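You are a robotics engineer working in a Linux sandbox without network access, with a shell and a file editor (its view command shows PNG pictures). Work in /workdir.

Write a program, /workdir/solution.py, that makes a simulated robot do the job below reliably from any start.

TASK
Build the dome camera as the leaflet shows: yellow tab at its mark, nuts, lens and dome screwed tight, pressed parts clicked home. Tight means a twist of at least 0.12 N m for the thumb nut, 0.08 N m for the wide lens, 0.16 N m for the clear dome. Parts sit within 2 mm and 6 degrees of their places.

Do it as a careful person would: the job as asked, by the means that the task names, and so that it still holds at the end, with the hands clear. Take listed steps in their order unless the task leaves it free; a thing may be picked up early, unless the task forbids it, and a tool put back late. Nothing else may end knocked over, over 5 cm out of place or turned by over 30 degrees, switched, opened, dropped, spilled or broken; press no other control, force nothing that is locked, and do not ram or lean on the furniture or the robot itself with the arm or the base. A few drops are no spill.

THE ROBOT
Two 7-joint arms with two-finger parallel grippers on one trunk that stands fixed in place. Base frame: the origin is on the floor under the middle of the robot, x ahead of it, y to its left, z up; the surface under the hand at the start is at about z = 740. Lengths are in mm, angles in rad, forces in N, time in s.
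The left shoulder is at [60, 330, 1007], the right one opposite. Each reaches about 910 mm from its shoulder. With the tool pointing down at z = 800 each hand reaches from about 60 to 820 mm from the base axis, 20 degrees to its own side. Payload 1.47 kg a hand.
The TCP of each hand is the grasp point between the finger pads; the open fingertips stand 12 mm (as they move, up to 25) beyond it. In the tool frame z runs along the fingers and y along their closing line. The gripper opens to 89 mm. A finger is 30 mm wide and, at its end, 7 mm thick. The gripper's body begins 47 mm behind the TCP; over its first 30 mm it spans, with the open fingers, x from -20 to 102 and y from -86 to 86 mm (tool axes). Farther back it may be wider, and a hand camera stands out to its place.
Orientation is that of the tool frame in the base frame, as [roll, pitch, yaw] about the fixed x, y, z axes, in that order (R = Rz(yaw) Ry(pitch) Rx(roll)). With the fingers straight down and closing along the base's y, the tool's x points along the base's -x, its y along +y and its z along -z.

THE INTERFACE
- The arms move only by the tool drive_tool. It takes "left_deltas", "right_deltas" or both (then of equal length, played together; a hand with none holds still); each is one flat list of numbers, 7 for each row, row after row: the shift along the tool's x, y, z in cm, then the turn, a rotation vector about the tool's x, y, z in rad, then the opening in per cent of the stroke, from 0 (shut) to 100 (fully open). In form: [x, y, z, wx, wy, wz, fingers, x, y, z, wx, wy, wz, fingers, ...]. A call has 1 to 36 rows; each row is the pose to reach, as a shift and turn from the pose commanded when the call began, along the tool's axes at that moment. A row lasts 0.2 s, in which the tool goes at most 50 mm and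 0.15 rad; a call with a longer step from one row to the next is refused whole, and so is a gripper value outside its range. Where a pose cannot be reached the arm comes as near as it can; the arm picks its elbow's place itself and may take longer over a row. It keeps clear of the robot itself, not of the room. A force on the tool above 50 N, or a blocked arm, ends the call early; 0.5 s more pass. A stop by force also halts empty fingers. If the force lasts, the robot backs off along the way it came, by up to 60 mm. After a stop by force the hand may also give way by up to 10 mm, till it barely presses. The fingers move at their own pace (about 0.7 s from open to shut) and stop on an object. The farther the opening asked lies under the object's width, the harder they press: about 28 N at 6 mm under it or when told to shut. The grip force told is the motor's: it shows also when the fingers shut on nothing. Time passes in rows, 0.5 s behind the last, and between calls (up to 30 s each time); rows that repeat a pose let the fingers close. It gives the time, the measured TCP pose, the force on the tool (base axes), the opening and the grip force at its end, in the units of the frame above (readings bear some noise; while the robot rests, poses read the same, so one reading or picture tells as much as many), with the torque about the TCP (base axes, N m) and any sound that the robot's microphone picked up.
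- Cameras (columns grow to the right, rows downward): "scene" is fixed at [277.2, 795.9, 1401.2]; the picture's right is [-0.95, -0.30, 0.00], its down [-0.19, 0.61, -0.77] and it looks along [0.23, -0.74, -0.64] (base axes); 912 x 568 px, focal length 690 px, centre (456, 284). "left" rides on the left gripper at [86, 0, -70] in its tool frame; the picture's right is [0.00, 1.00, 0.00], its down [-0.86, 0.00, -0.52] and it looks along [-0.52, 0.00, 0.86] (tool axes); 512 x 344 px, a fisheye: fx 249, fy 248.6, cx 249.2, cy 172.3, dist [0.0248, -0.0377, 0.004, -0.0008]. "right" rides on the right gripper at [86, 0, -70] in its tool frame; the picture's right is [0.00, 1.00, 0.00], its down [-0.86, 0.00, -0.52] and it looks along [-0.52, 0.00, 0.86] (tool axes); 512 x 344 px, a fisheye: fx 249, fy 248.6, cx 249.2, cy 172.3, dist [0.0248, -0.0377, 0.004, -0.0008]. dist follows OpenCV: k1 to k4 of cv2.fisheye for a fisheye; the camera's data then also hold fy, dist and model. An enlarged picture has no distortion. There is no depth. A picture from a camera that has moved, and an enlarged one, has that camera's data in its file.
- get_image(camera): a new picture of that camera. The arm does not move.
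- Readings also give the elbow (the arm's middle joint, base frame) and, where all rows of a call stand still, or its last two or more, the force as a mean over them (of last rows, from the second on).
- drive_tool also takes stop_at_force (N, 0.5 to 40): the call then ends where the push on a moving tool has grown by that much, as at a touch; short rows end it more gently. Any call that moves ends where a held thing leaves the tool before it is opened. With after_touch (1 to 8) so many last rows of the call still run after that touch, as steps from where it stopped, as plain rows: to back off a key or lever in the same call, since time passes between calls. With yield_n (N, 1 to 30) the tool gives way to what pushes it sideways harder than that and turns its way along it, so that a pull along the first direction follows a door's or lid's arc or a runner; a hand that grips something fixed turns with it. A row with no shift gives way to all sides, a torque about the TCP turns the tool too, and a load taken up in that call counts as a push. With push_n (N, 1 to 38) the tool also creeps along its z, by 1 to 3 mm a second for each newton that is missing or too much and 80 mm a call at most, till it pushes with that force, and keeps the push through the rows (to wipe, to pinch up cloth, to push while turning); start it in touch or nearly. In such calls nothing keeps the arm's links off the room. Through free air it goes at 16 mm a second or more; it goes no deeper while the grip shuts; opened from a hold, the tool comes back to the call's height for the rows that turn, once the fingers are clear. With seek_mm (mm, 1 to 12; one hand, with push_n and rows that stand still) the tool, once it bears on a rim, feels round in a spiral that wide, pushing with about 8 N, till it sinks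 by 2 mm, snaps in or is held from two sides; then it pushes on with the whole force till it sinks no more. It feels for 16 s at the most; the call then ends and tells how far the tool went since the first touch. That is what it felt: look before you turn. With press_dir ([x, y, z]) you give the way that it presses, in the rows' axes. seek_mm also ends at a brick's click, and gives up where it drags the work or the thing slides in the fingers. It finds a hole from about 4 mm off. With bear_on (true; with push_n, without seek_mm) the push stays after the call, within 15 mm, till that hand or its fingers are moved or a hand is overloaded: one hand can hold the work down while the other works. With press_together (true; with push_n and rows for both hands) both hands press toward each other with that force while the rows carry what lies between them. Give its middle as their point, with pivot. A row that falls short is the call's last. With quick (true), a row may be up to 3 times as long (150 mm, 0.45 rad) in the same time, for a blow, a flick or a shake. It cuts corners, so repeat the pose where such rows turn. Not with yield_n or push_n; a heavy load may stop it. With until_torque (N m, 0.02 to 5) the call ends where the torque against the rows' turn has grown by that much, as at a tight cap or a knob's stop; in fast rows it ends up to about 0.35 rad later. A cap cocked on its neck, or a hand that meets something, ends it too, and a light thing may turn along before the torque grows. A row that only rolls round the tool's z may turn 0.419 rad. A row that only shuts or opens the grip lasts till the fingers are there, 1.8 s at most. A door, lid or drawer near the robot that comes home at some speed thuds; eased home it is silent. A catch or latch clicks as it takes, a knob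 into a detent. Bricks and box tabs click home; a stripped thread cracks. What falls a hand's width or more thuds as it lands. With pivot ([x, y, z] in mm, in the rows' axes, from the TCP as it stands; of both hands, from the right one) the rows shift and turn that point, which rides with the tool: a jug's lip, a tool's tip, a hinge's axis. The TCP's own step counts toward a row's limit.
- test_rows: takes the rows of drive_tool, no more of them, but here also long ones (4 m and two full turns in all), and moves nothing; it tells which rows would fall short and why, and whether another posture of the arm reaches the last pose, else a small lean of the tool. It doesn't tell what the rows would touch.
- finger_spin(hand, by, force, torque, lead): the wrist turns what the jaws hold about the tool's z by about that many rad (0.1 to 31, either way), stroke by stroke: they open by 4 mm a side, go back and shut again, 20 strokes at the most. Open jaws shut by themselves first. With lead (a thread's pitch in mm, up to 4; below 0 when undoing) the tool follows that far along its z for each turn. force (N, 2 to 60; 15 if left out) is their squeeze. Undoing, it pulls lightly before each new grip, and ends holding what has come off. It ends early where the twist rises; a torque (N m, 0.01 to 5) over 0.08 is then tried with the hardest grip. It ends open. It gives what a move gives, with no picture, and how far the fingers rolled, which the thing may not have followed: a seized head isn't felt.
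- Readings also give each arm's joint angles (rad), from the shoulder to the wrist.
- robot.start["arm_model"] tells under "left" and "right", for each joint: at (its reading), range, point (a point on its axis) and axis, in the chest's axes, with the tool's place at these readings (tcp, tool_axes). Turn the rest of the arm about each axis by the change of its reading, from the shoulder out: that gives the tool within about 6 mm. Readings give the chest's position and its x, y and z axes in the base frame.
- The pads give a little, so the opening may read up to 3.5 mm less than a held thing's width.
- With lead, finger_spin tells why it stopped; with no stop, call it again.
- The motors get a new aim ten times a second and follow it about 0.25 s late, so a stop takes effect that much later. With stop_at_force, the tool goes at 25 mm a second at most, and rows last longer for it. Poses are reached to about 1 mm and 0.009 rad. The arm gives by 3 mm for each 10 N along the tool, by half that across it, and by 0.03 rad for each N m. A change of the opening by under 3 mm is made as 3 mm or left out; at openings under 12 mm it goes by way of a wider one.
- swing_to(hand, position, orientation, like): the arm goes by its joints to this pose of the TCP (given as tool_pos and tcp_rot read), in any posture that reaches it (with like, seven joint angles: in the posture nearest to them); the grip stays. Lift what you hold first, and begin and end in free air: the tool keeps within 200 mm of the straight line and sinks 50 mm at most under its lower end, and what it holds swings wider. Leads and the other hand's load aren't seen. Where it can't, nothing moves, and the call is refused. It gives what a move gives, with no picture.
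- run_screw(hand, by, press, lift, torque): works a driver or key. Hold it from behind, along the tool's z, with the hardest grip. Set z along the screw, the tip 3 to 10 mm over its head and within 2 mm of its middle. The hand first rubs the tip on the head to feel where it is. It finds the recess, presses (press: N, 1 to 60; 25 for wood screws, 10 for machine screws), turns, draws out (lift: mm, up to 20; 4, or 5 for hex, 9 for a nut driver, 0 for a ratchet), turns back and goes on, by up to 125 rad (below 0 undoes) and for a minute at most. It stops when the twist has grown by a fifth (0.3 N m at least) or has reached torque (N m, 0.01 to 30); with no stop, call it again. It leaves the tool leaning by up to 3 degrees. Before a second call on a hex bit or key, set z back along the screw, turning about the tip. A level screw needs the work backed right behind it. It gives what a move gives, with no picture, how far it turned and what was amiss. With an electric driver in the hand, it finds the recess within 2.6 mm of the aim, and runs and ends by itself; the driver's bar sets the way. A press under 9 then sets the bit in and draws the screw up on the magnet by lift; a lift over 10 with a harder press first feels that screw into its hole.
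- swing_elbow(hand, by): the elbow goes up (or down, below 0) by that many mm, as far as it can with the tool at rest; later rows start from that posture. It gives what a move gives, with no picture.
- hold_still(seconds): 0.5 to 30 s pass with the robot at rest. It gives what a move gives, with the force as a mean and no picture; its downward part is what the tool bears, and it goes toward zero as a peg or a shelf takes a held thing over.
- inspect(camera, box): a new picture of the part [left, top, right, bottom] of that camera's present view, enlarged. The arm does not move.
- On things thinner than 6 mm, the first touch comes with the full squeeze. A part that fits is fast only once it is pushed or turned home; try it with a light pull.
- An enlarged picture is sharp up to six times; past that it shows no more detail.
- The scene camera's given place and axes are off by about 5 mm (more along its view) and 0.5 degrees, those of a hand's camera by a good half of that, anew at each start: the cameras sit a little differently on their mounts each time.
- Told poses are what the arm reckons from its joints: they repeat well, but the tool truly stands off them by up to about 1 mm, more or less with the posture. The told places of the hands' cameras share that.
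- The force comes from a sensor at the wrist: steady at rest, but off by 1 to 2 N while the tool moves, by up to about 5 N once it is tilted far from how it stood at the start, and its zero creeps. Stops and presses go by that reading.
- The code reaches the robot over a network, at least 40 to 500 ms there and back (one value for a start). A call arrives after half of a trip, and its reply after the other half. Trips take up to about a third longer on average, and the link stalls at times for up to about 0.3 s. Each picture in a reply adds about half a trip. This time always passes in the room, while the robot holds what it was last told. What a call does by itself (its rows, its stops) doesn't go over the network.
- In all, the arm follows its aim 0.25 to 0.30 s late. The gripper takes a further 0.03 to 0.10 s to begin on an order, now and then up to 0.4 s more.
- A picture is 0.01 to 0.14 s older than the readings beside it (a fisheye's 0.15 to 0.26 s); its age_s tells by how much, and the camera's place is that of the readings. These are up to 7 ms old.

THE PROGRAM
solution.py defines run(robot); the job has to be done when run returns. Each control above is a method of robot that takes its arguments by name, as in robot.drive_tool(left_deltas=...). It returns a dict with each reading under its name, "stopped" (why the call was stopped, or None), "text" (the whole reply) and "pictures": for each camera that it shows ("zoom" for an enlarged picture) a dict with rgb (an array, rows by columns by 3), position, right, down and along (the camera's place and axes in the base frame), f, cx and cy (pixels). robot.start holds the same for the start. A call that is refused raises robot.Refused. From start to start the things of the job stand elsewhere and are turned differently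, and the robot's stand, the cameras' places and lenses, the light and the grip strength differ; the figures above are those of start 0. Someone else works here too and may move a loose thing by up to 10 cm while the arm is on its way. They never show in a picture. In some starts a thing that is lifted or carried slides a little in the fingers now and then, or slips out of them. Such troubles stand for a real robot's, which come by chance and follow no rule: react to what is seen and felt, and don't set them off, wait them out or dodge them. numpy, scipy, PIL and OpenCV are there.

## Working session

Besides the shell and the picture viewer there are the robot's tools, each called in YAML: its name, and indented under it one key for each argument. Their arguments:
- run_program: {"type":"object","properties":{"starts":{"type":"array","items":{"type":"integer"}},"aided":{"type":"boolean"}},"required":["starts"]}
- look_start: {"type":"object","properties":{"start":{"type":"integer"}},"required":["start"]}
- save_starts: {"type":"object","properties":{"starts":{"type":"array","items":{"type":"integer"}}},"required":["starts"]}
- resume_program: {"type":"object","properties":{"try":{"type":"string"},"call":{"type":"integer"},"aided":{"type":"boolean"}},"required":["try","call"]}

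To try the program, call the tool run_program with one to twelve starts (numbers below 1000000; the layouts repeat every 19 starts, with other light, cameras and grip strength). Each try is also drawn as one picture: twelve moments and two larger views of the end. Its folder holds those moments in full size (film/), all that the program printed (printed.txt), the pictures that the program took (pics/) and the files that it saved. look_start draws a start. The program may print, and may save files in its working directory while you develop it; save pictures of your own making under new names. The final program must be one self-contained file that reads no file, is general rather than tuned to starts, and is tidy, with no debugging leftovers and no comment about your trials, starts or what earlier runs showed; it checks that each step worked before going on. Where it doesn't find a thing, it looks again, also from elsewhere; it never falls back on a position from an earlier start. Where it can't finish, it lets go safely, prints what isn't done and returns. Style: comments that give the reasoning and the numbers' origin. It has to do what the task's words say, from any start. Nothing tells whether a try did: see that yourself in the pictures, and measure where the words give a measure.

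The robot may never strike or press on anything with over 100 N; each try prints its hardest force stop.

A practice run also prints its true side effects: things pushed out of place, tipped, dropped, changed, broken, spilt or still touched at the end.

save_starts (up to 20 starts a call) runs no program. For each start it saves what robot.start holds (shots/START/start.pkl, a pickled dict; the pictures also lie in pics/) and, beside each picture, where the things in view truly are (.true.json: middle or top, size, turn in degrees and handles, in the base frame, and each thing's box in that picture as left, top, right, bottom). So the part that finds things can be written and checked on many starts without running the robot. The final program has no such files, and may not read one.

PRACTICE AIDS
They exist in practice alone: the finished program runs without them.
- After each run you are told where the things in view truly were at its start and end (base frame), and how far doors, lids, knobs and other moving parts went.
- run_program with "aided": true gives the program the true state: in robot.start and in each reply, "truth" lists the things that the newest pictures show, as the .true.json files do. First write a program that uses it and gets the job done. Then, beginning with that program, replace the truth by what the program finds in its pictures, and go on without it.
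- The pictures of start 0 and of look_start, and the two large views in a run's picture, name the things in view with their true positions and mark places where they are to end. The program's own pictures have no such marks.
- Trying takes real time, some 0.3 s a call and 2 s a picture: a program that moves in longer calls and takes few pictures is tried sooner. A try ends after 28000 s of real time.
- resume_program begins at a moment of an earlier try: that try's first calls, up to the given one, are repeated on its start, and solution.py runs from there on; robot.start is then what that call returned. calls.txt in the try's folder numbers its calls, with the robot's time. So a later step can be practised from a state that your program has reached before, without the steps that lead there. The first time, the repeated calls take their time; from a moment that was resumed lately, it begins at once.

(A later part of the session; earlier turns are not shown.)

```bash
cd /workdir && cat src/e_find.py
```

```text
# ----------------------------------------------------------------------------------------------
# Finding the trays, the leaflet and the parts
# ----------------------------------------------------------------------------------------------
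TABLE, TRAY_FLOOR, TRAY_RIM, TRAY_WALL = 740.0, 748.0, 757.0, 10.0
BAY = 600  # farther to the side lie the kits of other workplaces
LEAFLET_LEAN = math.radians(27)
TURNS = np.arange(24) * math.tau / 24
Thing = namedtuple("Thing", "kind pose score")


def tints_of(rgb):
    """A picture's colours as paints. The table and the trays show the local light, which is taken out."""
    logs = np.log(cv2.GaussianBlur(rgb, (0, 0), 0.7).astype(np.float32) + 12)
    tints = np.stack([logs[..., 0] - logs[..., 1], logs[..., 2] - logs[..., 1], logs.mean(-1)], -1)
    small = tints[::4, ::4]
    red = (small[..., 0] > 0.35) & (abs(small[..., 1]) < 0.25)
    blue = (small[..., 0] < -0.12) & (small[..., 1] > 0.08)
    weight = (red | blue).astype(np.float32)[..., None]
    light = (small - np.where(red[..., None], RED.tint, BLUE.tint)).astype(np.float32) * weight
    light = cv2.GaussianBlur(light, (0, 0), 12) / (cv2.GaussianBlur(weight, (0, 0), 12)[..., None] + 1e-3)
    return tints - cv2.resize(light, tints.shape[1::-1])


def plane(x_range, y_range, z, pace=1.0):
    x, y = np.meshgrid(np.arange(*x_range, pace), np.arange(*y_range, pace), indexing="ij")
    return np.stack([x, y, np.full_like(x, z)], -1)


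def ring_kernel(inner, outer):
    half = math.ceil(outer)
    radius = np.hypot(*np.mgrid[-half:half + 1, -half:half + 1])
    kernel = np.clip(np.minimum(radius - inner if inner else 1, outer - radius) + 0.5, 0, 1)
    return (kernel / kernel.sum()).astype(np.float32)


class Palette:
    """Tells how much places in a picture look like given paints."""

    def __init__(self, view):
        self.view, self.tints, self.maps = view.behind([]), tints_of(view.rgb), {}

    def likeness(self, points, paints):
        for paint in paints:
            if paint not in self.maps:
                self.maps[paint] = paint.likeness(self.tints)
        pixels = np.atleast_2d(self.view.project(points))
        pixels = pixels.reshape(len(pixels), -1, 2).astype(np.float32)
        found = [cv2.remap(self.maps[paint], pixels, None, cv2.INTER_LINEAR) for paint in paints]
        return np.max(found, 0).reshape(np.shape(points)[:-1])

    def merits(self, kind, poses):
        """How well a part's marks show at each of some poses."""
        return np.mean([self.likeness(np.array([p.outer(points) for p in poses]), [paint]).mean(1)
                        for points, paint in kind.marks], 0)

    def turned(self, kind, pose):
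        """The part turned to where its marks show best."""
        poses = [Pose.upright(pose.at, yaw) for yaw in np.radians(np.arange(0, 360, 2))]
        merits = self.merits(kind, poses)
        return poses[np.argmax(np.roll(merits, 2) + merits + np.roll(merits, -2))]

    def clear_around(self, kind, pose):
        """The share of bare ground in a band just outside the part's outline."""
        span = kind.radius + kind.height + 5
        cells = plane((-span, span), (-span, span), 0, span / 30).reshape(-1, 3) + pose.at
        inner, outer = (np.any([d.hides(self.view.eye, cells) for d in kind.drums(pose, m)], 0) for m in (1.2, 3.5))
        band = cells[outer & ~inner & self.view.sees(cells)]
        return self.likeness(band, GROUND).mean() if len(band) else 0.0

    def spots(self, kinds):
        """Places, between the table's and a tray's height, where a kind's rings of colour show."""
        middle = self.view.on_level(np.array(self.view.rgb.shape[1::-1]) / 2, TABLE)
        cells = plane((-200, 200), (-200, 200), (TABLE + TRAY_FLOOR) / 2) + (*middle[:2], 0)
        seen = self.view.sees(cells).astype(np.float32)

        def share(inner, outer, z, paints):
            kernel = ring_kernel(inner, outer)
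            shown = seen * self.view.holds(self.view.project(cells + z * UP))
            found, whole = (cv2.filter2D(a, -1, kernel, borderType=cv2.BORDER_CONSTANT)
                            for a in (shown * self.likeness(cells + z * UP, paints), shown))
            return np.maximum(found, 0) / np.maximum(whole, 0.8)

        for kind in kinds:
            # Seen at a slant, the part's flank reaches out by up to a third of its height.
            edge = kind.radius + 0.3 * kind.height + 1
            colours = np.prod([share(*zone) for zone in kind.zones], 0) ** (1 / len(kind.zones))
            score = colours * share(edge, edge + 3, kind.height / 2, GROUND)
            for _ in range(kind.count + 2):
                row, column = np.unravel_index(score.argmax(), score.shape)
                if score[row, column] < 0.33:
                    break
                yield kind, cells[row, column], colours[row, column]
                cv2.circle(score, (int(column), int(row)), int(1.8 * kind.radius), 0, -1)

    def things(self, kinds, floor):
        """Candidates for these kinds, scored by their colours, their size and their outline."""
        view = self.view
        for kind, spot, score in self.spots(kinds):
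            top = kind.zones[0][2] * UP
            pose = Pose(view.on_level(view.project(spot + top), floor(spot) + top[2]) - top)
            for _ in range(2 if kind.marks else 1):
                pose = self.turned(kind, pose) if kind.marks else pose
                pose = slide_onto(view, kind.shape, pose, 1.5 + 0.15 * kind.radius)
            fit = settle([(view, kind.shape)], pose, (3, 3, 0.3, 1e-3, 1e-3, 0.1 if kind.marks else 1e-3), (1.5, 0.8))
            if kind.marks:
                score *= min(1.0, 0.6 + self.merits(kind, [fit.pose])[0])
            yield Thing(kind, fit.pose, score * self.clear_around(kind, fit.pose) * math.sqrt(fit.support))


def choose(candidates, counts):
    """The best candidates that do not overlap, up to so many of each part. True ones score 0.3 to 0.95."""
    def votes(thing):
        """A wrong kind has a wrong height, so pictures from different sides disagree on its place."""
        agreeing = sorted(t.score for t in candidates if t.kind is thing.kind and apart(t.pose.at, thing.pose.at) < 3)
        return thing.score + 0.5 * sum(agreeing[-3:-1])

    chosen = []
    for thing in sorted((t for t in candidates if t.score > 0.25), key=votes, reverse=True):
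        part = thing.kind.part
        if (sum(t.kind.part is part for t in chosen) < counts[part]
                and all(apart(t.pose.at, thing.pose.at) > t.kind.radius + thing.kind.radius - 6 for t in chosen)):
            chosen.append(thing)
    return chosen


def ways_to_lie(part):
    """(kind, shape, yaw, lean) of the ways in which a part may have come to rest."""
    if part is CARD:
        return [(kind, kind.shape, yaw, 0.0) for kind in (CARD, FLAT_CARD) for yaw in TURNS]
    leans = (0.35, 0.7, 1.05, math.pi / 2) if part.sides else (0.1, 0.2, 0.35, 0.52, 0.7, 0.87)
    ways = [(0.0, 0.0), *[(yaw, lean) for lean in leans for yaw in TURNS[::1 if lean > 1.5 else 2]]]
    return [(part, part.round_shape, yaw, lean) for yaw, lean in ways]


def shade(views, kind, pose, z):
    """The darkest tone on a part's face at its foot (z = 0) or top, in the picture that looks most squarely at it."""
    view = max(views, key=lambda view: unit(pose.inner(view.eye))[2] * (1 if z else -1))
    points = np.array([circle(0, 0, z, share * kind.radius, 24) for share in (0.2, 0.4, 0.5, 0.6, 0.7)])
    return np.percentile(view.colours(view.project(pose.outer(points))).mean(-1), 5)


def hunt(views, part, spots):
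    """Finds a part, however it lies, in pictures from several sides. `spots` holds a row of places for each level.

    The pictures agree to a millimetre only, which would blur a small part's outline; so each may shift by that much.
    """
    def scores(shape, pose, middle, shifts, blur):
        return np.array([edge_score(view, outline(view, shape, pose),
                                    view.project(middle + shifts) - view.project(middle),
                                    max(1, round(blur * view.px_per_mm(middle)))) for view in views])

    near, guesses = np.pad(disc(1.2, 0.4), ((0, 0), (0, 1))), []
    for row in spots:
        for kind, shape, yaw, lean in ways_to_lie(part):
            pose = kind.resting(row.mean(0), yaw, lean)
            shifts = row - row.mean(0)
            pose = pose.shifted(shifts[scores(shape, pose, kind.middle(pose), shifts, 0.9).sum(0).argmax()])
            fine = scores(shape, pose, kind.middle(pose), near, 0.3)
            guesses.append((fine.max(1).mean(), kind, shape, pose.shifted(near[fine.argmax(1)].mean(0)), row[0, 2]))
    found = []
    for _, kind, shape, pose, z in sorted(guesses, key=lambda guess: -guess[0])[:12]:
        pose = settle([(view, shape) for view in views], pose, (3, 3, 3, 0.2, 0.2, 0.2), (1.4, 1, 0.8)).pose
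        support = np.mean([settle([(view, shape)], pose, (1, 1, 1, 1e-3, 1e-3, 1e-3)).support for view in views])
        found.append((support, kind, pose, z))
    support, kind, pose, z = max(found, key=lambda fit: fit[0])
    # A plain cylinder fits either way round, but the top is the darker end.
    if len(kind.sides) == 1 and pose.lean > 1.2 and shade(views, kind, pose, kind.height) > shade(views, kind, pose, 0):
        pose = pose * Pose(kind.sides[0][2] * UP, DOWN)
    point = np.array([*kind.middle(pose)[:2], z])
    if pose.lean < 2 / kind.radius or part is CARD:
        return Thing(kind, Pose.upright((*pose.at[:2], z), pose.yaw), support)
    return Thing(kind, kind.resting(point, heading(pose.axes[:, 2]), pose.lean), support)


class Ground:
    """Where a set of pictures shows the bare trays and the bare table."""

    def __init__(self, views):
        self.views, self.masks = views, []
        for view in views:
            tints = tints_of(view.rgb)
            self.masks.append({paint: (paint.likeness(tints) > 0.5).astype(np.uint8) for paint in GROUND})

    def shows(self, cells, paint):
        found = np.zeros(cells.shape[:2], bool)
        for view, masks in zip(self.views, self.masks):
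            found |= cv2.remap(masks[paint], view.project(cells).astype(np.float32), None, cv2.INTER_NEAREST) > 0
        return found

    @staticmethod
    def patches(mask, cells, least_area, width):
        """The points of each large patch in a mask, less its holes and all that is narrower than `width`."""
        pace = np.linalg.norm(cells[1, 0] - cells[0, 0])
        mask = mask.astype(np.uint8)
        cv2.drawContours(mask, cv2.findContours(mask, cv2.RETR_EXTERNAL, cv2.CHAIN_APPROX_SIMPLE)[0], -1, 1, -1)
        mask = cv2.morphologyEx(mask, cv2.MORPH_OPEN, np.ones((int(width / pace) | 1,) * 2, np.uint8))
        count, labels = cv2.connectedComponents(mask)
        return [cells[labels == i] for i in range(1, count) if (labels == i).sum() * pace ** 2 > least_area]

    def trays(self):
        """A tray is red in some picture, and none shows the table through its rim or its foot."""
        cells = plane((200, 900), (-700, 700), TRAY_RIM, 2.0)
        mask = self.shows(cells, RED) & ~self.shows(cells, BLUE) & ~self.shows(cells - (TRAY_RIM - TABLE) * UP, BLUE)
        trays = []
        for points in self.patches(mask, cells, 150 ** 2, 60):
            middle, size, angle = cv2.minAreaRect(points[:, :2].astype(np.float32))
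            half = np.array(size) / 2
            trays.append(Box(Pose.upright((*middle, 0), math.radians(angle)), (*-half, TABLE), (*half, TRAY_RIM)))
        return trays

    def leaflet(self):
        """The leaflet, as a slab that leans back from the straight front edge of a wide patch of paper."""
        cells = plane((550, 950), (-600, 600), TABLE, 2.0)
        seen = np.any([view.sees(cells) for view in self.views], 0)
        for points in self.patches(seen & ~self.shows(cells, RED) & ~self.shows(cells, BLUE), cells, 250 * 20, 16):
            ys = np.unique(points[:, 1])
            xs = np.array([points[points[:, 1] == y, 0].min() for y in ys])
            lines = [np.polyfit(ys[[i, i + 60]], xs[[i, i + 60]], 1) for i in range(0, len(ys) - 60, 5)]
            edge = max((np.flatnonzero(np.abs(np.polyval(line, ys) - xs) < 4) for line in lines), key=len, default=[])
            if len(edge) > 100:
                slope, x = np.polyfit(ys[edge], xs[edge], 1)
                foot = Pose.upright((x, 0, TABLE), -math.atan(slope)) * Pose((0, 0, 0), turn((0, LEAFLET_LEAN, 0)))
                return [Box(foot, (0, ys[edge[0]] - 15, 0), (150, ys[edge[-1]] + 15, 320))]
        return []

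    def strays(self, table, solids):
        """The middles of the patches on the table that are neither bare ground nor a known solid."""
        cells = plane((200, 900), (-BAY, BAY), TRAY_FLOOR + 2, 2.0)
        mask = np.any([view.sees(cells) for view in self.views], 0) & ~self.shows(cells, RED) & ~self.shows(cells, BLUE)
        points = cells[mask]
        mask[mask] = ((np.min([solid.distance(points) for solid in solids], 0) > 7)
                      & [cv2.pointPolygonTest(table, (x, y), True) > 5 for x, y, _ in points])
        return [points.mean(0) for points in self.patches(mask, cells, 50, 4)]

    def table(self):
        """The outline of the table, as far as it is in the pictures."""
        cells = plane((150, 950), (-750, 750), TABLE, 5.0)
        patches = self.patches(self.shows(cells, RED) | self.shows(cells, BLUE), cells, 150 ** 2, 25)
        if not patches:
            raise Trouble("the table is not to be seen")
        return cv2.convexHull(np.concatenate(patches)[:, :2].astype(np.float32))


def tray_walls(tray):
    for axis in (0, 1):
        for end in (tray.low[axis], tray.high[axis] - TRAY_WALL):
            low, high = list(tray.low), list(tray.high)
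            low[axis], high[axis] = end, end + TRAY_WALL
            yield Box(tray.pose, low, high)
```

```bash
cd /workdir && cat src/d_hand.py
```

```text
# ----------------------------------------------------------------------------------------------
# A hand with its camera
# ----------------------------------------------------------------------------------------------
STROKE = 88.7
MOUNT = Pose((86, 0, -70), turn((-0.4256, -0.4256, 1.528)))


class Trouble(Exception):
    """A step did not go as it has to."""


class ChangeOfPlan(Trouble):
    """A step has to begin anew, but where all things stand is still known."""


def tip_depth(gap):
    """How far the fingertips stand beyond the TCP: they swing on links 55 mm long."""
    return math.sqrt(55 ** 2 - (gap / 2 - 9) ** 2) - 29.6


def finger_edges(gap, all_of_them=True):
    """The fingers' outline in the tool frame, as the hand's own camera sees it against the table."""
    edges, tip = [], tip_depth(gap)
    for side in (-1, 1):
        def edge(a, b, out):
            ends = [(x, side * (gap / 2 + y), tip + z) for x, y, z in (a, b)]
            edges.append(Line(*ends, (0, side * out[0], out[1]), 1))

        edge((-9.5, 0, 0.06), (10.5, 0, 0.06), (-1, 0))
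        edge((-14.82, 0, -6), (-14.82, 0, -31), (-1, 0))
        edge((15.55, 6.99, -4), (15.55, 6.99, -12), (1, 0))
        if all_of_them:
            edge((15.59, 3, -1.06), (15.59, 6, -1.06), (0, 1))
        if all_of_them and gap < 70:
            edge((7.45, 10.5, -9.99), (7.45, 13, -9.99), (0, 1))
            edge((7.45, 13.98, -16), (7.45, 13.98, -25), (1, 0))
    return Shape(edges)


def finger_boxes(tool, gap, margin=0.0):
    """The room that the fingers take: a plate with the pad and, from 10 mm up, a rib behind it."""
    boxes, tip = [], tip_depth(gap)
    for side in (-1, 1):
        for half, thick, end in ((15.5, 7, tip), (8, 14, tip - 10)):
            low, high = sorted((side * (gap / 2 - margin), side * (gap / 2 + thick + margin)))
            boxes.append(Box(tool, (-half - margin, low, -47), (half + margin, high, end + margin)))
    return boxes


def hand_points(gap):
    """Points on the fingers, and on the gripper's body, its camera and the wrist (tool frame)."""
    tip, half = tip_depth(gap), max(60, 42 + gap / 2)
    plate, rib = (np.linspace(-15.5, 15.5, 7), (0, 7), (0, 7, 16, 30)), ((-8, 0, 8), (14,), (10, 20, 32))
    fingers = [(x, side * (gap / 2 + y), tip - z) for side in (-1, 1) for xs, ys, zs in (plate, rib)
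               for x in xs for y in ys for z in zs]
    body = [*[(x, y, z) for x in (-22, 22) for y in np.linspace(-half, half, 7) for z in (-47, -77)],
            *[(-58, y, z) for y in (-18, 18) for z in (-85, -122)],
            *[(x, y, z) for x in (45, 75, 105) for y in (-25, 25) for z in (-47, -100)],
            *np.concatenate([circle(0, 0, z, 48, 8) for z in (-120, -200, -280)])]
    return np.array(fingers), np.array(body)


def tool_axes(yaw, tilt=0.0):
    """Fingers down. At yaw 0 the camera is on the robot's side; a tilt swings the tips away from it."""
    return turn(yaw * UP) @ turn((0, -tilt, 0)) @ DOWN


def yaw_of(tool):
    return wrap(heading(tool.axes[:, 1]) - math.pi / 2)


class Link:
    """Passes calls on to the robot, keeps the newest readings and counts the clicks that it hears."""

    def __init__(self, robot):
        self.robot, self.reading, self.clicks = robot, robot.start, 0

    def call(self, name, **arguments):
        try:
            reply = getattr(self.robot, name)(**arguments)
        except self.robot.Refused as refusal:
            raise Trouble(f"a move was refused: {refusal}") from refusal
        self.clicks += bool(re.search(r"^heard:.*(snap|click)", reply["text"], re.MULTILINE))
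        if "left_tool_pos" in reply:
            self.reading = reply
        return reply


class Arm:
    """An arm's joints, by the robot's own model. The trunk stands upright, so the chest's axes are the base's."""

    def __init__(self, model, chest):
        self.zero, self.limits = np.array(model["at"]), np.array(model["range"]).T
        self.points, self.axes = np.add(model["point"], chest), unit(np.array(model["axis"]))
        axes = Rotation.from_matrix(np.transpose(model["tool_axes"])).as_matrix()
        self.home = Pose(np.add(model["tcp"], chest), axes)

    def tool(self, joints):
        pose = Pose()
        for point, axis, change in zip(self.points, self.axes, joints - self.zero):
            spin = turn(change * axis)
            pose = pose * Pose(point - spin @ point, spin)
        return pose * self.home

    def posture(self, tool, wrist):
        """The joint angles for a pose with the elbow up: upper arm and forearm (joints 3 and 5) rolled the least."""
        def misses(joints):
            miss = tool.inverse() * self.tool(joints)
            return np.r_[miss.at, 300 * turn_of(miss.axes), 2 * joints[2], 0.5 * joints[4]]

        guess = [self.axes[0, 2] * heading(tool.at - self.points[0]), 0.2, 0, 1.3, 0, 1.1, wrist]
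        return np.clip(least_squares(misses, guess).x, *self.limits)


class Hand:
    def __init__(self, link, side):
        self.link, self.side = link, side
        self.outward = 1 if side == "left" else -1
        self.arm = Arm(link.reading["arm_model"][side], link.reading["chest position"])
        self.shoulder = self.arm.points[0]
        self.optics = {key: link.reading["pictures"][side][key] for key in ("f", "fy", "cx", "cy", "dist")}
        self.mount = MOUNT
        self.opening = STROKE
        self.load = None

    def read(self, name):
        return np.array(self.link.reading[f"{self.side}_{name}"], float)

    @property
    def pose(self):
        return Pose(self.read("tool_pos"), Rotation.from_euler("xyz", self.read("tcp_rot")).as_matrix())

    @property
    def gap(self):
        return float(self.read("finger_gap"))

    def holds(self, width):
        """The pads give, so the opening reads up to 3.5 mm less than a held thing's width."""
        return max(1.2, width - 4.5) < self.gap < width + 2

    def twist(self, point):
        """The torque (N m) on the tool about the upright line through a point."""
        return self.read("torque")[2] + np.cross((self.pose.at - point) / 1000, self.read("ft_force"))[2]

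    def azimuth(self, point):
        return heading(np.asarray(point) - self.shoulder)

    @property
    def wrist(self):
        """The last joint's angle; it ends at +-3.05 rad, where the camera passes under the forearm."""
        return float(self.read("joint angles")[6])

    def wrist_at(self, tool):
        """About how the last joint stands at a pose, if the elbow is at its highest."""
        return wrap(self.outward * (yaw_of(tool) - self.azimuth(tool.at)) + math.pi)

    @property
    def slouch(self):
        """How far the last joint is turned to make up for an elbow that has wandered to one side."""
        return wrap(self.wrist - self.wrist_at(self.pose))

    def straighten(self, alone=True):
        """Rows let the elbow wander till a joint meets its end. This swings it back, if the hand is empty."""
        pose, joints = self.pose, self.read("joint angles")
        posture = self.arm.posture(pose, self.wrist - self.slouch)
        if self.load or np.abs(posture - joints).max() < 0.45:
            return
        # The tool strays from its place meanwhile, farthest halfway; if that is far, it is first lifted by as much.
        stray = np.linalg.norm(self.arm.tool((joints + posture) / 2).at - pose.at)
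        if stray > 30 and pose.lean > 0.3 and not alone:
            # A leaning hand's wide swing could reach the other one.
            return
        if stray > 6:
            self.go(pose.shifted(stray * UP))
        with contextlib.suppress(Trouble):
            self.link.call("swing_to", hand=self.side, position=self.read("tool_pos").tolist(),
                           orientation=self.read("tcp_rot").tolist(), like=posture.tolist())
        if stray > 6:
            self.go(pose)

    def effort(self, tool):
        """How ill a pose suits this arm: 0 at ease, about 100 at the end of its reach or of its wrist's turn."""
        out, along = level(self.azimuth(tool.at)), tool.axes[:, 2]
        # By the arm's model the wrist's middle lies 247 mm behind the TCP and 76 mm aside, and it stays
        # between 134 and 649 mm from the shoulder.
        wrist = tool.at - 247 * along - 76 * unit(out - (out @ along) * along) - self.shoulder
        # A lean is easiest outward, but at about 30 degrees it lines the hand up with the forearm, where it locks.
        askew = along[:2] - max(0.0, along @ out) * out[:2]
        excess = ((np.linalg.norm(wrist) - 600) / 5, (175 - wrist @ out) / 6, (abs(self.wrist_at(tool)) - 2.5) / 0.07,
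                  np.linalg.norm(askew) / 0.15, (along @ out - 0.45) / 0.04, (-self.outward * tool.at[1] - 120) / 10)
        return float((np.maximum(excess, 0) ** 2).sum())

    def hanging(self, x, y, z):
        """A pose with the fingers down and the camera on the robot's side, as far as the wrist allows."""
        return Pose((x, y, z), tool_axes(self.outward * max(0.0, self.outward * self.azimuth((x, y, z)) + 0.15)))

    def drive(self, poses, **options):
        """Plays rows through these poses; tells why the call ended early, if it did."""
        back, rows = self.pose.inverse(), []
        for pose in poses:
            step = back * pose
            rows += [*(step.at / 10), *turn_of(step.axes), 100 * min(1.0, self.opening / STROKE)]
        return self.link.call("drive_tool", **{f"{self.side}_deltas": [float(v) for v in rows]}, **options)["stopped"]

    def line(self, target, pace=45.0, start=None):
        """Poses along the straight way to a target, within a row's limits."""
        start = start or self.pose
        twist = turn_of(target.axes @ start.axes.T)
        count = max(1, math.ceil(max(np.linalg.norm(target.at - start.at) / pace, np.linalg.norm(twist) / 0.14)))
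        return [Pose(start.at + (target.at - start.at) * s, turn(twist * s) @ start.axes)
                for s in np.arange(1, count + 1) / count]

    def go(self, target, pace=45.0, **options):
        return self.drive([*self.line(target, pace), target], **options)

    def is_at(self, target, within=2.5):
        miss = self.pose.inverse() * target
        return np.linalg.norm(miss.at) < within and np.linalg.norm(turn_of(miss.axes)) < 0.03

    def settle_at(self, target, within=0.3):
        """Comes closer to a pose than one move does. The joints stick, so each try starts 2 mm above it."""
        for _ in range(3):
            if apart(self.pose.at, target.at) > within:
                self.drive([target.shifted(2 * UP), target, target])

    def lower(self, target, pace, enough=1.5, back=UP):
        """Goes down (against `back`) to a pose unless it meets something; tells how far short it stays."""
        # The force reads up to 2 N off in motion, so a stop that comes early is tried once more.
        for force in (4, 6):
            way = np.linalg.norm(target.at - self.pose.at)
            self.go(target, max(pace, way / 34), stop_at_force=force)
            short = (self.pose.at - target.at) @ back
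            if short < enough:
                break
        return short

    def push(self, force):
        """The shift that presses straight down with a force: the arm gives 0.5 mm for each N, partly outward."""
        return -0.5 * force * (UP + 0.3 * level(self.azimuth(self.pose.at)))

    def press(self, home, silent):
        """Presses down, harder step by step, and eases off; tells if the part under the fingertips went home.

        A part is home when it clicks, and a silent one when it bears 12 N with the tool at the height of `home`.
        The task's push fits take up to 45 N, and the robot stops at 50 N.
        """
        clicks, zero, pushed = self.link.clicks, self.read("ft_force"), np.zeros(3)
        self.lower(home.shifted(-3 * UP), 1.2, 7)
        for _ in range(18):
            force = self.read("ft_force") - zero
            done = self.link.clicks > clicks or (silent and force[2] > 12 and self.pose.at[2] < home.at[2] + 1.8)
            if done or force[2] > 46:
                break
            # Giving way to the side keeps the light work from sliding off under the push.
            step = self.push(0.9 * min(7.0, 47.5 - force[2])) + 0.2 * force * (1, 1, 0)
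            stopped = self.drive([self.pose.shifted(share * step) for share in (0.5, 1, 1)])
            pushed = np.zeros(3) if stopped else pushed + step
        self.drive([self.pose.shifted(-share * pushed) for share in (0.5, 1, 1)])
        return done

    def travel(self, target, height, pace=45.0):
        """Up to a height, across (turning the way that the wrist allows) and down; tells if it got there."""
        tries = 0
        for _ in range(8):
            start = self.pose
            way = apart(start.at, target.at)
            # The elbow finds a new place on a long way, so the wrist first keeps well off its ends.
            room = 3.0 - min(0.8, way / 300)
            wanted = self.wrist_at(target) + self.slouch
            swing = wrap(self.azimuth(target.at) - self.azimuth(start.at))
            whole = swing + self.outward * (wanted - self.wrist)
            spin = swing + self.outward * (np.clip(wanted, -room, room) - self.wrist)
            # A row's turn counts from the call's start, so a call goes only as far as half a turn takes it.
            share = 2.9 / max(2.9, abs(spin))
            last = share == 1 and abs(spin - whole) < 1e-6
            if not last and way < 3 and abs(spin) < 0.02:
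                break
            lean = turn_of(start.axes.T @ turn(-whole * UP) @ target.axes)
            first, second = (np.array([*p.at[:2], max(height, p.at[2])]) for p in (start, target))
            rows = max(np.linalg.norm(second - first) / pace, (abs(spin) + np.linalg.norm(lean)) / 0.14, 1)
            across = [Pose(first + s * (second - first), turn(s * spin * UP) @ start.axes @ turn(s * lean))
                      for s in np.linspace(0, share, math.ceil(share * rows) + 1)]
            poses = [*self.line(across[0], 0.6 * pace), *across[1:], across[-1]]
            if last:
                poses += [*self.line(target, 0.6 * pace, across[-1]), target]
            stopped = self.drive(poses[:36])
            if stopped:
                raise Trouble(f"the {self.side} hand was stopped on its way: {stopped}")
            tries += last and len(poses) <= 36
            if self.is_at(target) or tries == 2:
                break
        return self.is_at(target)

    def set_gap(self, opening):
        self.opening = opening
        self.drive([self.pose])

    def pixel(self, points):
        """Where points lie in the camera's whole (fisheye) picture."""
        q = (self.pose * self.mount).inner(points)
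        off = np.arctan2(np.linalg.norm(q[..., :2], axis=-1, keepdims=True), q[..., 2:])
        off = off * np.polyval([*self.optics["dist"][::-1], 1], off ** 2)
        return unit(q[..., :2]) * off * (self.optics["f"], self.optics["fy"]) + (self.optics["cx"], self.optics["cy"])

    def picture(self, box):
        return self.link.call("inspect", camera=self.side, box=[int(v) for v in box])["pictures"]["zoom"]

    def view(self, box):
        picture = self.picture(box)
        # The picture tells the hand's axes to one more digit than the readings do.
        axes = np.column_stack([picture[key] for key in ("right", "down", "along")]) @ MOUNT.axes.T
        tool = Pose(self.pose.at, Rotation.from_matrix(axes).as_matrix())
        view = View(picture, tool * self.mount, finger_boxes(tool, self.gap, 1.0))
        view.tool = tool
        return view

    def look(self, point, radius):
        """An enlarged picture of what lies within `radius` of a point."""
        distance = np.linalg.norm((self.pose * self.mount).at - point)
        half = np.clip(self.optics["f"] * math.atan2(radius, distance), 42, 171)
        middle = np.clip(self.pixel(point), half, np.array([512, 344]) - half)
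        return self.view([*(middle - half), *(middle + half)])

    def calibrate(self):
        """Finds how the camera truly sits (some mm off its told place) from the hand's own fingers."""
        views = []
        for gap, half in ((STROKE, 135), (60, 100), (30, 65)):
            self.opening = gap
            self.drive([self.pose] * 5)
            box = (249 - half, min(230 - half, 344 - 2 * half), 249 + half, min(230 + half, 344))
            views.append((View(self.picture(box), MOUNT), self.gap))
        mount, support = mount_from_fingers(views)
        if support > 0.55:
            self.mount = mount


def mount_from_fingers(views):
    slack = (4, 4, 4, 0.004, 0.004, 0.004)
    fit = settle([(view, finger_edges(gap, False)) for view, gap in views], Pose(), slack, (5, 4, 2.5, 1.5))
    fit = settle([(view, finger_edges(gap)) for view, gap in views], fit.pose, slack, (1.2, 0.8, 0.5), Pose())
    return fit.pose.inverse() * MOUNT, fit.support
```

```bash
cd /workdir && cat src/a_head.py src/c_shapes.py
```

```text
"""Builds the dome camera in the twelve steps of its leaflet."""
import contextlib
import copy
import math
import re
from collections import namedtuple

import cv2
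import numpy as np
from scipy.optimize import least_squares
from scipy.spatial.transform import Rotation

# ----------------------------------------------------------------------------------------------
# The kit. Sizes in mm, measured in enlarged pictures of the parts; z counts from a part's foot.
# ----------------------------------------------------------------------------------------------
class Paint(namedtuple("Paint", "tint spread")):
    """A colour as the logarithms of red over green, of blue over green and of the brightness."""

    def likeness(self, tints):
        return 1 / (1 + (((tints - np.float32(self.tint)) / np.float32(self.spread)) ** 2).sum(-1) ** 2)


# Read from pictures of the bench. The table's and the trays' paints take in their shadows too.
RED = Paint((0.59, -0.06, 4.92), (0.22, 0.2, 1.2))
BLUE = Paint((-0.28, 0.2, 4.68), (0.14, 0.13, 0.9))
WHITE = Paint((-0.02, 0.02, 5.35), (0.16, 0.16, 0.55))
CREAM = Paint((0.02, -0.08, 5.35), (0.16, 0.12, 0.35))
GREY = Paint((0.0, 0.04, 4.7), (0.22, 0.14, 0.45))
SLATE = Paint((-0.01, 0.03, 4.3), (0.2, 0.14, 0.35))
BLACK = Paint((0.05, 0.03, 3.85), (0.4, 0.18, 0.6))
CLEAR = Paint((0.08, 0.02, 4.95), (0.25, 0.13, 0.4))
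GOLD = Paint((0.21, -0.8, 4.9), (0.2, 0.42, 0.7))
ORANGE = Paint((0.57, -0.5, 4.85), (0.25, 0.25, 0.6))
GREEN = Paint((-0.26, -0.16, 4.5), (0.24, 0.2, 0.8))
ROYAL = Paint((-0.32, 0.48, 4.8), (0.25, 0.2, 0.6))
GROUND = (RED, BLUE)


def rectangle(x, y, half_x, half_y):
    return [(x - half_x, y - half_y), (x + half_x, y - half_y), (x + half_x, y + half_y), (x - half_x, y + half_y)]


def arc(radius, degrees):
    return [radius * level(angle)[:2] for angle in np.radians(degrees)]


def circle(x, y, z, radius, count=16):
    return np.array([(x, y, z) + radius * level(a) for a in np.arange(count) * math.tau / count])


def patch(x, y, z, half_x, half_y):
    return np.array([(x + half_x * u, y + half_y * v, z) for u in (-1, -0.5, 0, 0.5, 1) for v in (-1, 0, 1)])


class Kind:
    """A kind of part in one of its postures, with what tells it from the others.

    body: (radius, top) or (radius, top, x, y) drums that take in the whole part.
    zones: (inner radius, outer radius, z, paints) of rings on its upper side.
    marks: (points, paint) of patches that show which way it is turned.
    sides: (radius, low, high) of the cylinders of a part that can topple, the widest first.
    part: the same part in the posture in which it is built in, if this is another one.
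    """

    def __init__(self, name, shape, body, zones, marks=(), sides=(), count=1, part=None):
        self.name, self.shape, self.zones, self.marks, self.sides, self.count = name, shape, zones, marks, sides, count
        self.body = [(*drum, 0, 0)[:4] for drum in body]
        self.radius = max(radius + math.hypot(x, y) for radius, _, x, y in self.body)
        self.height = max(drum[1] for drum in self.body)
        self.part = part or self

    def drums(self, pose, margin=0.0):
        return [Drum(pose * Pose((x, y, 0)), radius + margin, -margin, top + margin) for radius, top, x, y in self.body]

    def middle(self, pose):
        return pose.outer(self.height / 2 * UP)

    def resting(self, point, yaw, lean):
        """The pose in which the part rests on a point's level, its middle over that point, leaning toward `yaw`."""
        axes = turn(yaw * UP) @ turn((0, lean, 0))
        rise = self.radius * math.sin(lean) + self.height / 2 * math.cos(lean)
        return Pose(point + rise * UP - self.height / 2 * axes[:, 2], axes)

    @property
    def round_shape(self):
        """The edges that stay as they are when the part turns about its axis."""
        edges = [edge for radius, low, high in self.sides for edge in
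                 (Rim(radius - 0.2, low + 0.1), Rim(radius - 0.2, high - 0.1), Flanks(radius, low + 1, high - 1))]
        if edges:
            return Shape(edges, [(0, 0, *side) for side in self.sides])
        return self.shape._replace(edges=[e for e in self.shape.edges if not isinstance(e, Line) and not any(e.at)])


NEAR, FAR = (-80, 80), (110, 250)
STUDS = [(0.0, 37.5), (-29.55, -23.1), (29.55, -23.1)]
STUD_TOP = 24.5
WHITE_SOCKET, ORANGE_SOCKET, SLOT = (-31.2, 16.9), (31.2, 16.9), (0, -35.5)
# The board's glare can pass for its white socket, so the black slot and the yellow mark count too.
BOARD_MARKS = [(circle(*ORANGE_SOCKET, 7, 8.4), ORANGE), (circle(*WHITE_SOCKET, 7, 7.4), WHITE),
               (patch(*SLOT, 7, 12, 5.4)[np.arange(15) % 3 != 1], BLACK),
               (np.array([(x, y, 29.6) for x, y in arc(14.5, (190, 195, 200, 205, 210))]), GOLD)]

BASE = Kind(
    "base",
    Shape([Rim(55.46, 3.3, NEAR, -1), Rim(51.8, 9.85, (130, 230), -1), Rim(50.22, 9.7, (125, 235), 1),
           *polygon([(0, -46.3), (-6.1, -35.8), (6.1, -35.8)], 3.5),
           *[Rim(1.57, STUD_TOP, at=s) for s in STUDS], *[Flanks(2.4, 16, 23, at=s) for s in STUDS]]),
    [(56, 4), (52, 10), *[(2.4, STUD_TOP, *s) for s in STUDS]],
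    [(0, 30, 3.5, [WHITE]), (30, 55, 3.5, [WHITE, GREY])], [(circle(0, -39.3, 3.5, 2), ORANGE)])
SLEEVE = Kind(
    "spacer sleeve", Shape([Rim(6.41, 10.35), Rim(2.84, 9.7, FAR, 1), Rim(6.58, -0.1, (-60, 60))]),
    [(6.5, 10.5)], [(3.8, 5.4, 10.4, [CREAM]), (0, 1.6, 9, [GREY, SLATE, BLACK, *GROUND])],
    sides=[(6.5, 0, 10.4)], count=3)
BOARD = Kind(
    "board",
    Shape([Rim(47.37, 1.72), *[Rim(3.07, 1.93, at=s) for s in STUDS], Rim(15.85, 29.57, FAR), Rim(13.17, 25.8, FAR, -1),
           Rim(8.35, 6.97, FAR, -1, WHITE_SOCKET), Rim(9.17, 6.95, FAR, 0, ORANGE_SOCKET)], [(0, 0, 16.5, 1.6, 25)]),
    [(47.5, 2), (16, 29.6), (8.4, 7, *WHITE_SOCKET), (9.2, 7, *ORANGE_SOCKET),
     *[(6, 7, x, SLOT[1]) for x in (-8, 0, 8)]],
    [(24, 45, 1.7, [GREEN]), (0, 11, 26, [WHITE])], BOARD_MARKS)
NUT = Kind(
    "thumb nut", Shape([Rim(2.9, 11.2, sign=1), Rim(7.5, 10.85, FAR), Rim(7.8, 3.0, (-60, 60))]),
    [(7.6, 11.5)], [(4, 6.8, 11.5, [GOLD])], sides=[(7.5, 3.3, 11.3), (4.9, 0, 3.3)], count=3)
# The card has a label on each face. It is built in on its edge and comes lying flat, with that edge to +y.
CARD = Kind(
    "radio card",
    Shape([*polygon(rectangle(0, 0, 10.85, 2.8), 13.1),
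           *[Line((-6, y, z), (6, y, z), (0, 0, out), -1) for y in (-3.3, 3.3) for z, out in ((5.3, -1), (11.2, 1))],
           *[Line((-8, 3 * s, -0.4), (8, 3 * s, -0.4), (0, s, 0)) for s in (-1, 1)]],
          [(x, 0, 3.1, 0, 12.9) for x in (-7.5, -3.75, 0, 3.75, 7.5)]),
    [(4.5, 14, x, 0) for x in (-7.5, 0, 7.5)], [(0, 2.5, 13.8, [ROYAL])],
    [(patch(0, 0, 13.8, 9, 1.2), ROYAL), (patch(0, 0, 0, 6, 1.5)[:, [0, 2, 1]] + (0, -3.3, 9), WHITE)])
FLAT_CARD = Kind(
    "radio card",
    Shape([*polygon(rectangle(0, -2.04, 7.87, 2.91), 6.6, -1), *polygon(rectangle(0, -0.1, 10.85, 6.78), 6.1),
           *polygon(rectangle(0, 0, 10.85, 6.97), 0.3)], [(-4, 0, 6.6, 0, 6), (4, 0, 6.6, 0, 6)]),
    [(8.5, 6.6, x, 0) for x in (-4.4, 4.4)], [(0, 8, 6.5, [WHITE, ROYAL])],
    [(patch(0, -2, 6.6, 6, 1.5), WHITE), (patch(0, 4, 6.3, 8, 1.2), ROYAL)], part=CARD)
CAPSULE = Kind(
    "drying capsule",
    Shape([Rim(6.82, 12.6, FAR), Rim(6.83, 12.45, NEAR, -1), Rim(7.2, 0.25, (-60, 60)), Flanks(6.9, 3, 11)]),
    [(7, 13)], [(0, 6, 12.6, [ORANGE])], sides=[(7, 0, 12.8)])
MICROPHONE = Kind(
    "microphone", Shape([Rim(4.53, 13.43, sign=1), Rim(5.39, 13.26, FAR), Rim(5.94, 0.26, (-60, 60))]),
    [(5.9, 13.5)], [(0, 2.2, 13.4, [SLATE]), (2.2, 3.4, 13.4, [SLATE]), (4.6, 5.6, 13.4, [WHITE, GREY])],
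    sides=[(5.9, 0, 13.4)])
MODULE = Kind(
    "night module",
    Shape([Rim(12.55, 0, (-50, 50)), Rim(12.47, 7.96, NEAR, 1), Rim(5.36, 19.93, at=(0, 5)),
           Rim(5.9, 19.9, FAR, at=(0, 5)), Rim(6.8, 19, (125, 235), 1, (0, -3.7)),
           *[Line((6.95 * s, -3, 18.8), (6.95 * s, 3, 18.8), (s, 0, 0)) for s in (-1, 1)],
           *polygon([*arc(12, (186.3, 200, 213.6)), *arc(13.75, (213.6, 200, 186.3))], 8.63)],
          [(0, -3, 7, 9, 18.5), (0, 3, 7, 9, 18.5)]),
    [(12.5, 8), (7, 19, 0, -3), (7, 20, 0, 3.5)], [(0, 10, 9, [BLACK, SLATE])],
    [(np.array([(x, y, 8.6) for x, y in arc(12.9, (190, 195, 200, 205, 210))]), GOLD)], sides=[(12.5, 0, 8)])
IR_RING = Kind(
    "infrared ring",
    Shape([Rim(22.36, 1.38, (-110, 110)), Rim(16.53, 0.95, NEAR, 1), Rim(16.94, 7.92, NEAR), Rim(11.4, 14.77, NEAR),
           Rim(12.72, 13.73, FAR)], [(0, 0, 13, 0, 13)]),
    [(22.4, 3), (17, 8), (13, 15)], [(12, 15.5, 9, [BLACK, SLATE]), (18, 21.8, 1.5, [GREY, WHITE])])
LENS = Kind(
    "wide lens",
    Shape([Rim(14.8, 11.1, FAR, 1), Rim(14.98, -0.2, (-60, 60), 1), Rim(11.39, 12.45), Flanks(14.92, 1, 10, 1)]),
    [(15, 13)], [(0, 11, 11, [BLACK]), (11, 14, 11, [BLACK])])
SEAL = Kind(
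    "light seal", Shape([Rim(18.31, 9.34), Rim(15.46, 9.17), Rim(18.4, -0.25, NEAR, 1)]),
    [(18.4, 10)], [(15.8, 18, 9.4, [GREY, SLATE]), (0, 10, 5, GROUND)])
HOUSING = Kind(
    "housing", Shape([Rim(55.54, 0, (-35, 35)), Rim(55.52, 25.48, (-120, 120)), Rim(25.13, 39.97, (-60, 60), 1)]),
    [(55.5, 26), (42, 30), (27.2, 41)], [(31, 53, 28, [WHITE]), (0, 15, 41, [BLACK, *GROUND])])
LINER = Kind(
    "dome liner", Shape([Rim(19.49, 22.36), Rim(26.22, 0.5, (-50, 50), 1), Rim(20.96, 23.0, (140, 220), 1)]),
    [(26.5, 14), (23, 24)], [(21, 24.5, 18, [BLACK, SLATE]), (0, 8, 12, [BLACK, *GROUND])])
DOME = Kind(
    "clear dome", Shape([Rim(29.59, 0, NEAR), Rim(27.38, 9.08), Rim(29.34, 9.0, FAR)]),
    [(29.6, 9), (27.5, 32), (20, 46)], [(27.6, 29.2, 8, [CLEAR]), (10, 22, 9, GROUND)])
PARTS = [SLEEVE, BOARD, NUT, CARD, CAPSULE, MICROPHONE, MODULE, IR_RING, LENS, SEAL, HOUSING, LINER, DOME]

# The work as it looks with the board on (15 mm up) and with the housing on (4 mm up).
DECK = Kind(
    "base with its board",
    Shape([Rim(55.46, 3.3, (-60, 60), -1), Rim(47.37, 16.72), Rim(15.85, 44.57, FAR),
           Rim(8.35, 21.97, FAR, -1, WHITE_SOCKET), Rim(9.17, 21.95, FAR, 0, ORANGE_SOCKET),
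           *polygon(rectangle(*SLOT, 13.35, 5.95), 22), *polygon(rectangle(*SLOT, 11.95, 4.7), 22, 1)],
          [(0, 0, 16.5, 16.6, 40)]),
    [(56, 4), (52, 10), (47.5, 17), (16, 44.6)], [(26, 45, 16.7, [GREEN]), (50, 55, 6, [WHITE, GREY])],
    [(points + 15 * UP, paint) for points, paint in BOARD_MARKS[:3]])
SHELL = Kind(
    "base with its housing",
    Shape([Rim(55.54, 4, (-35, 35)), Rim(55.52, 29.48, (-120, 120)), Rim(25.13, 43.97, (-60, 60), 1)]),
    [(55.5, 30), (42, 34), (27.2, 45)], [(31, 53, 32, [WHITE])])
```

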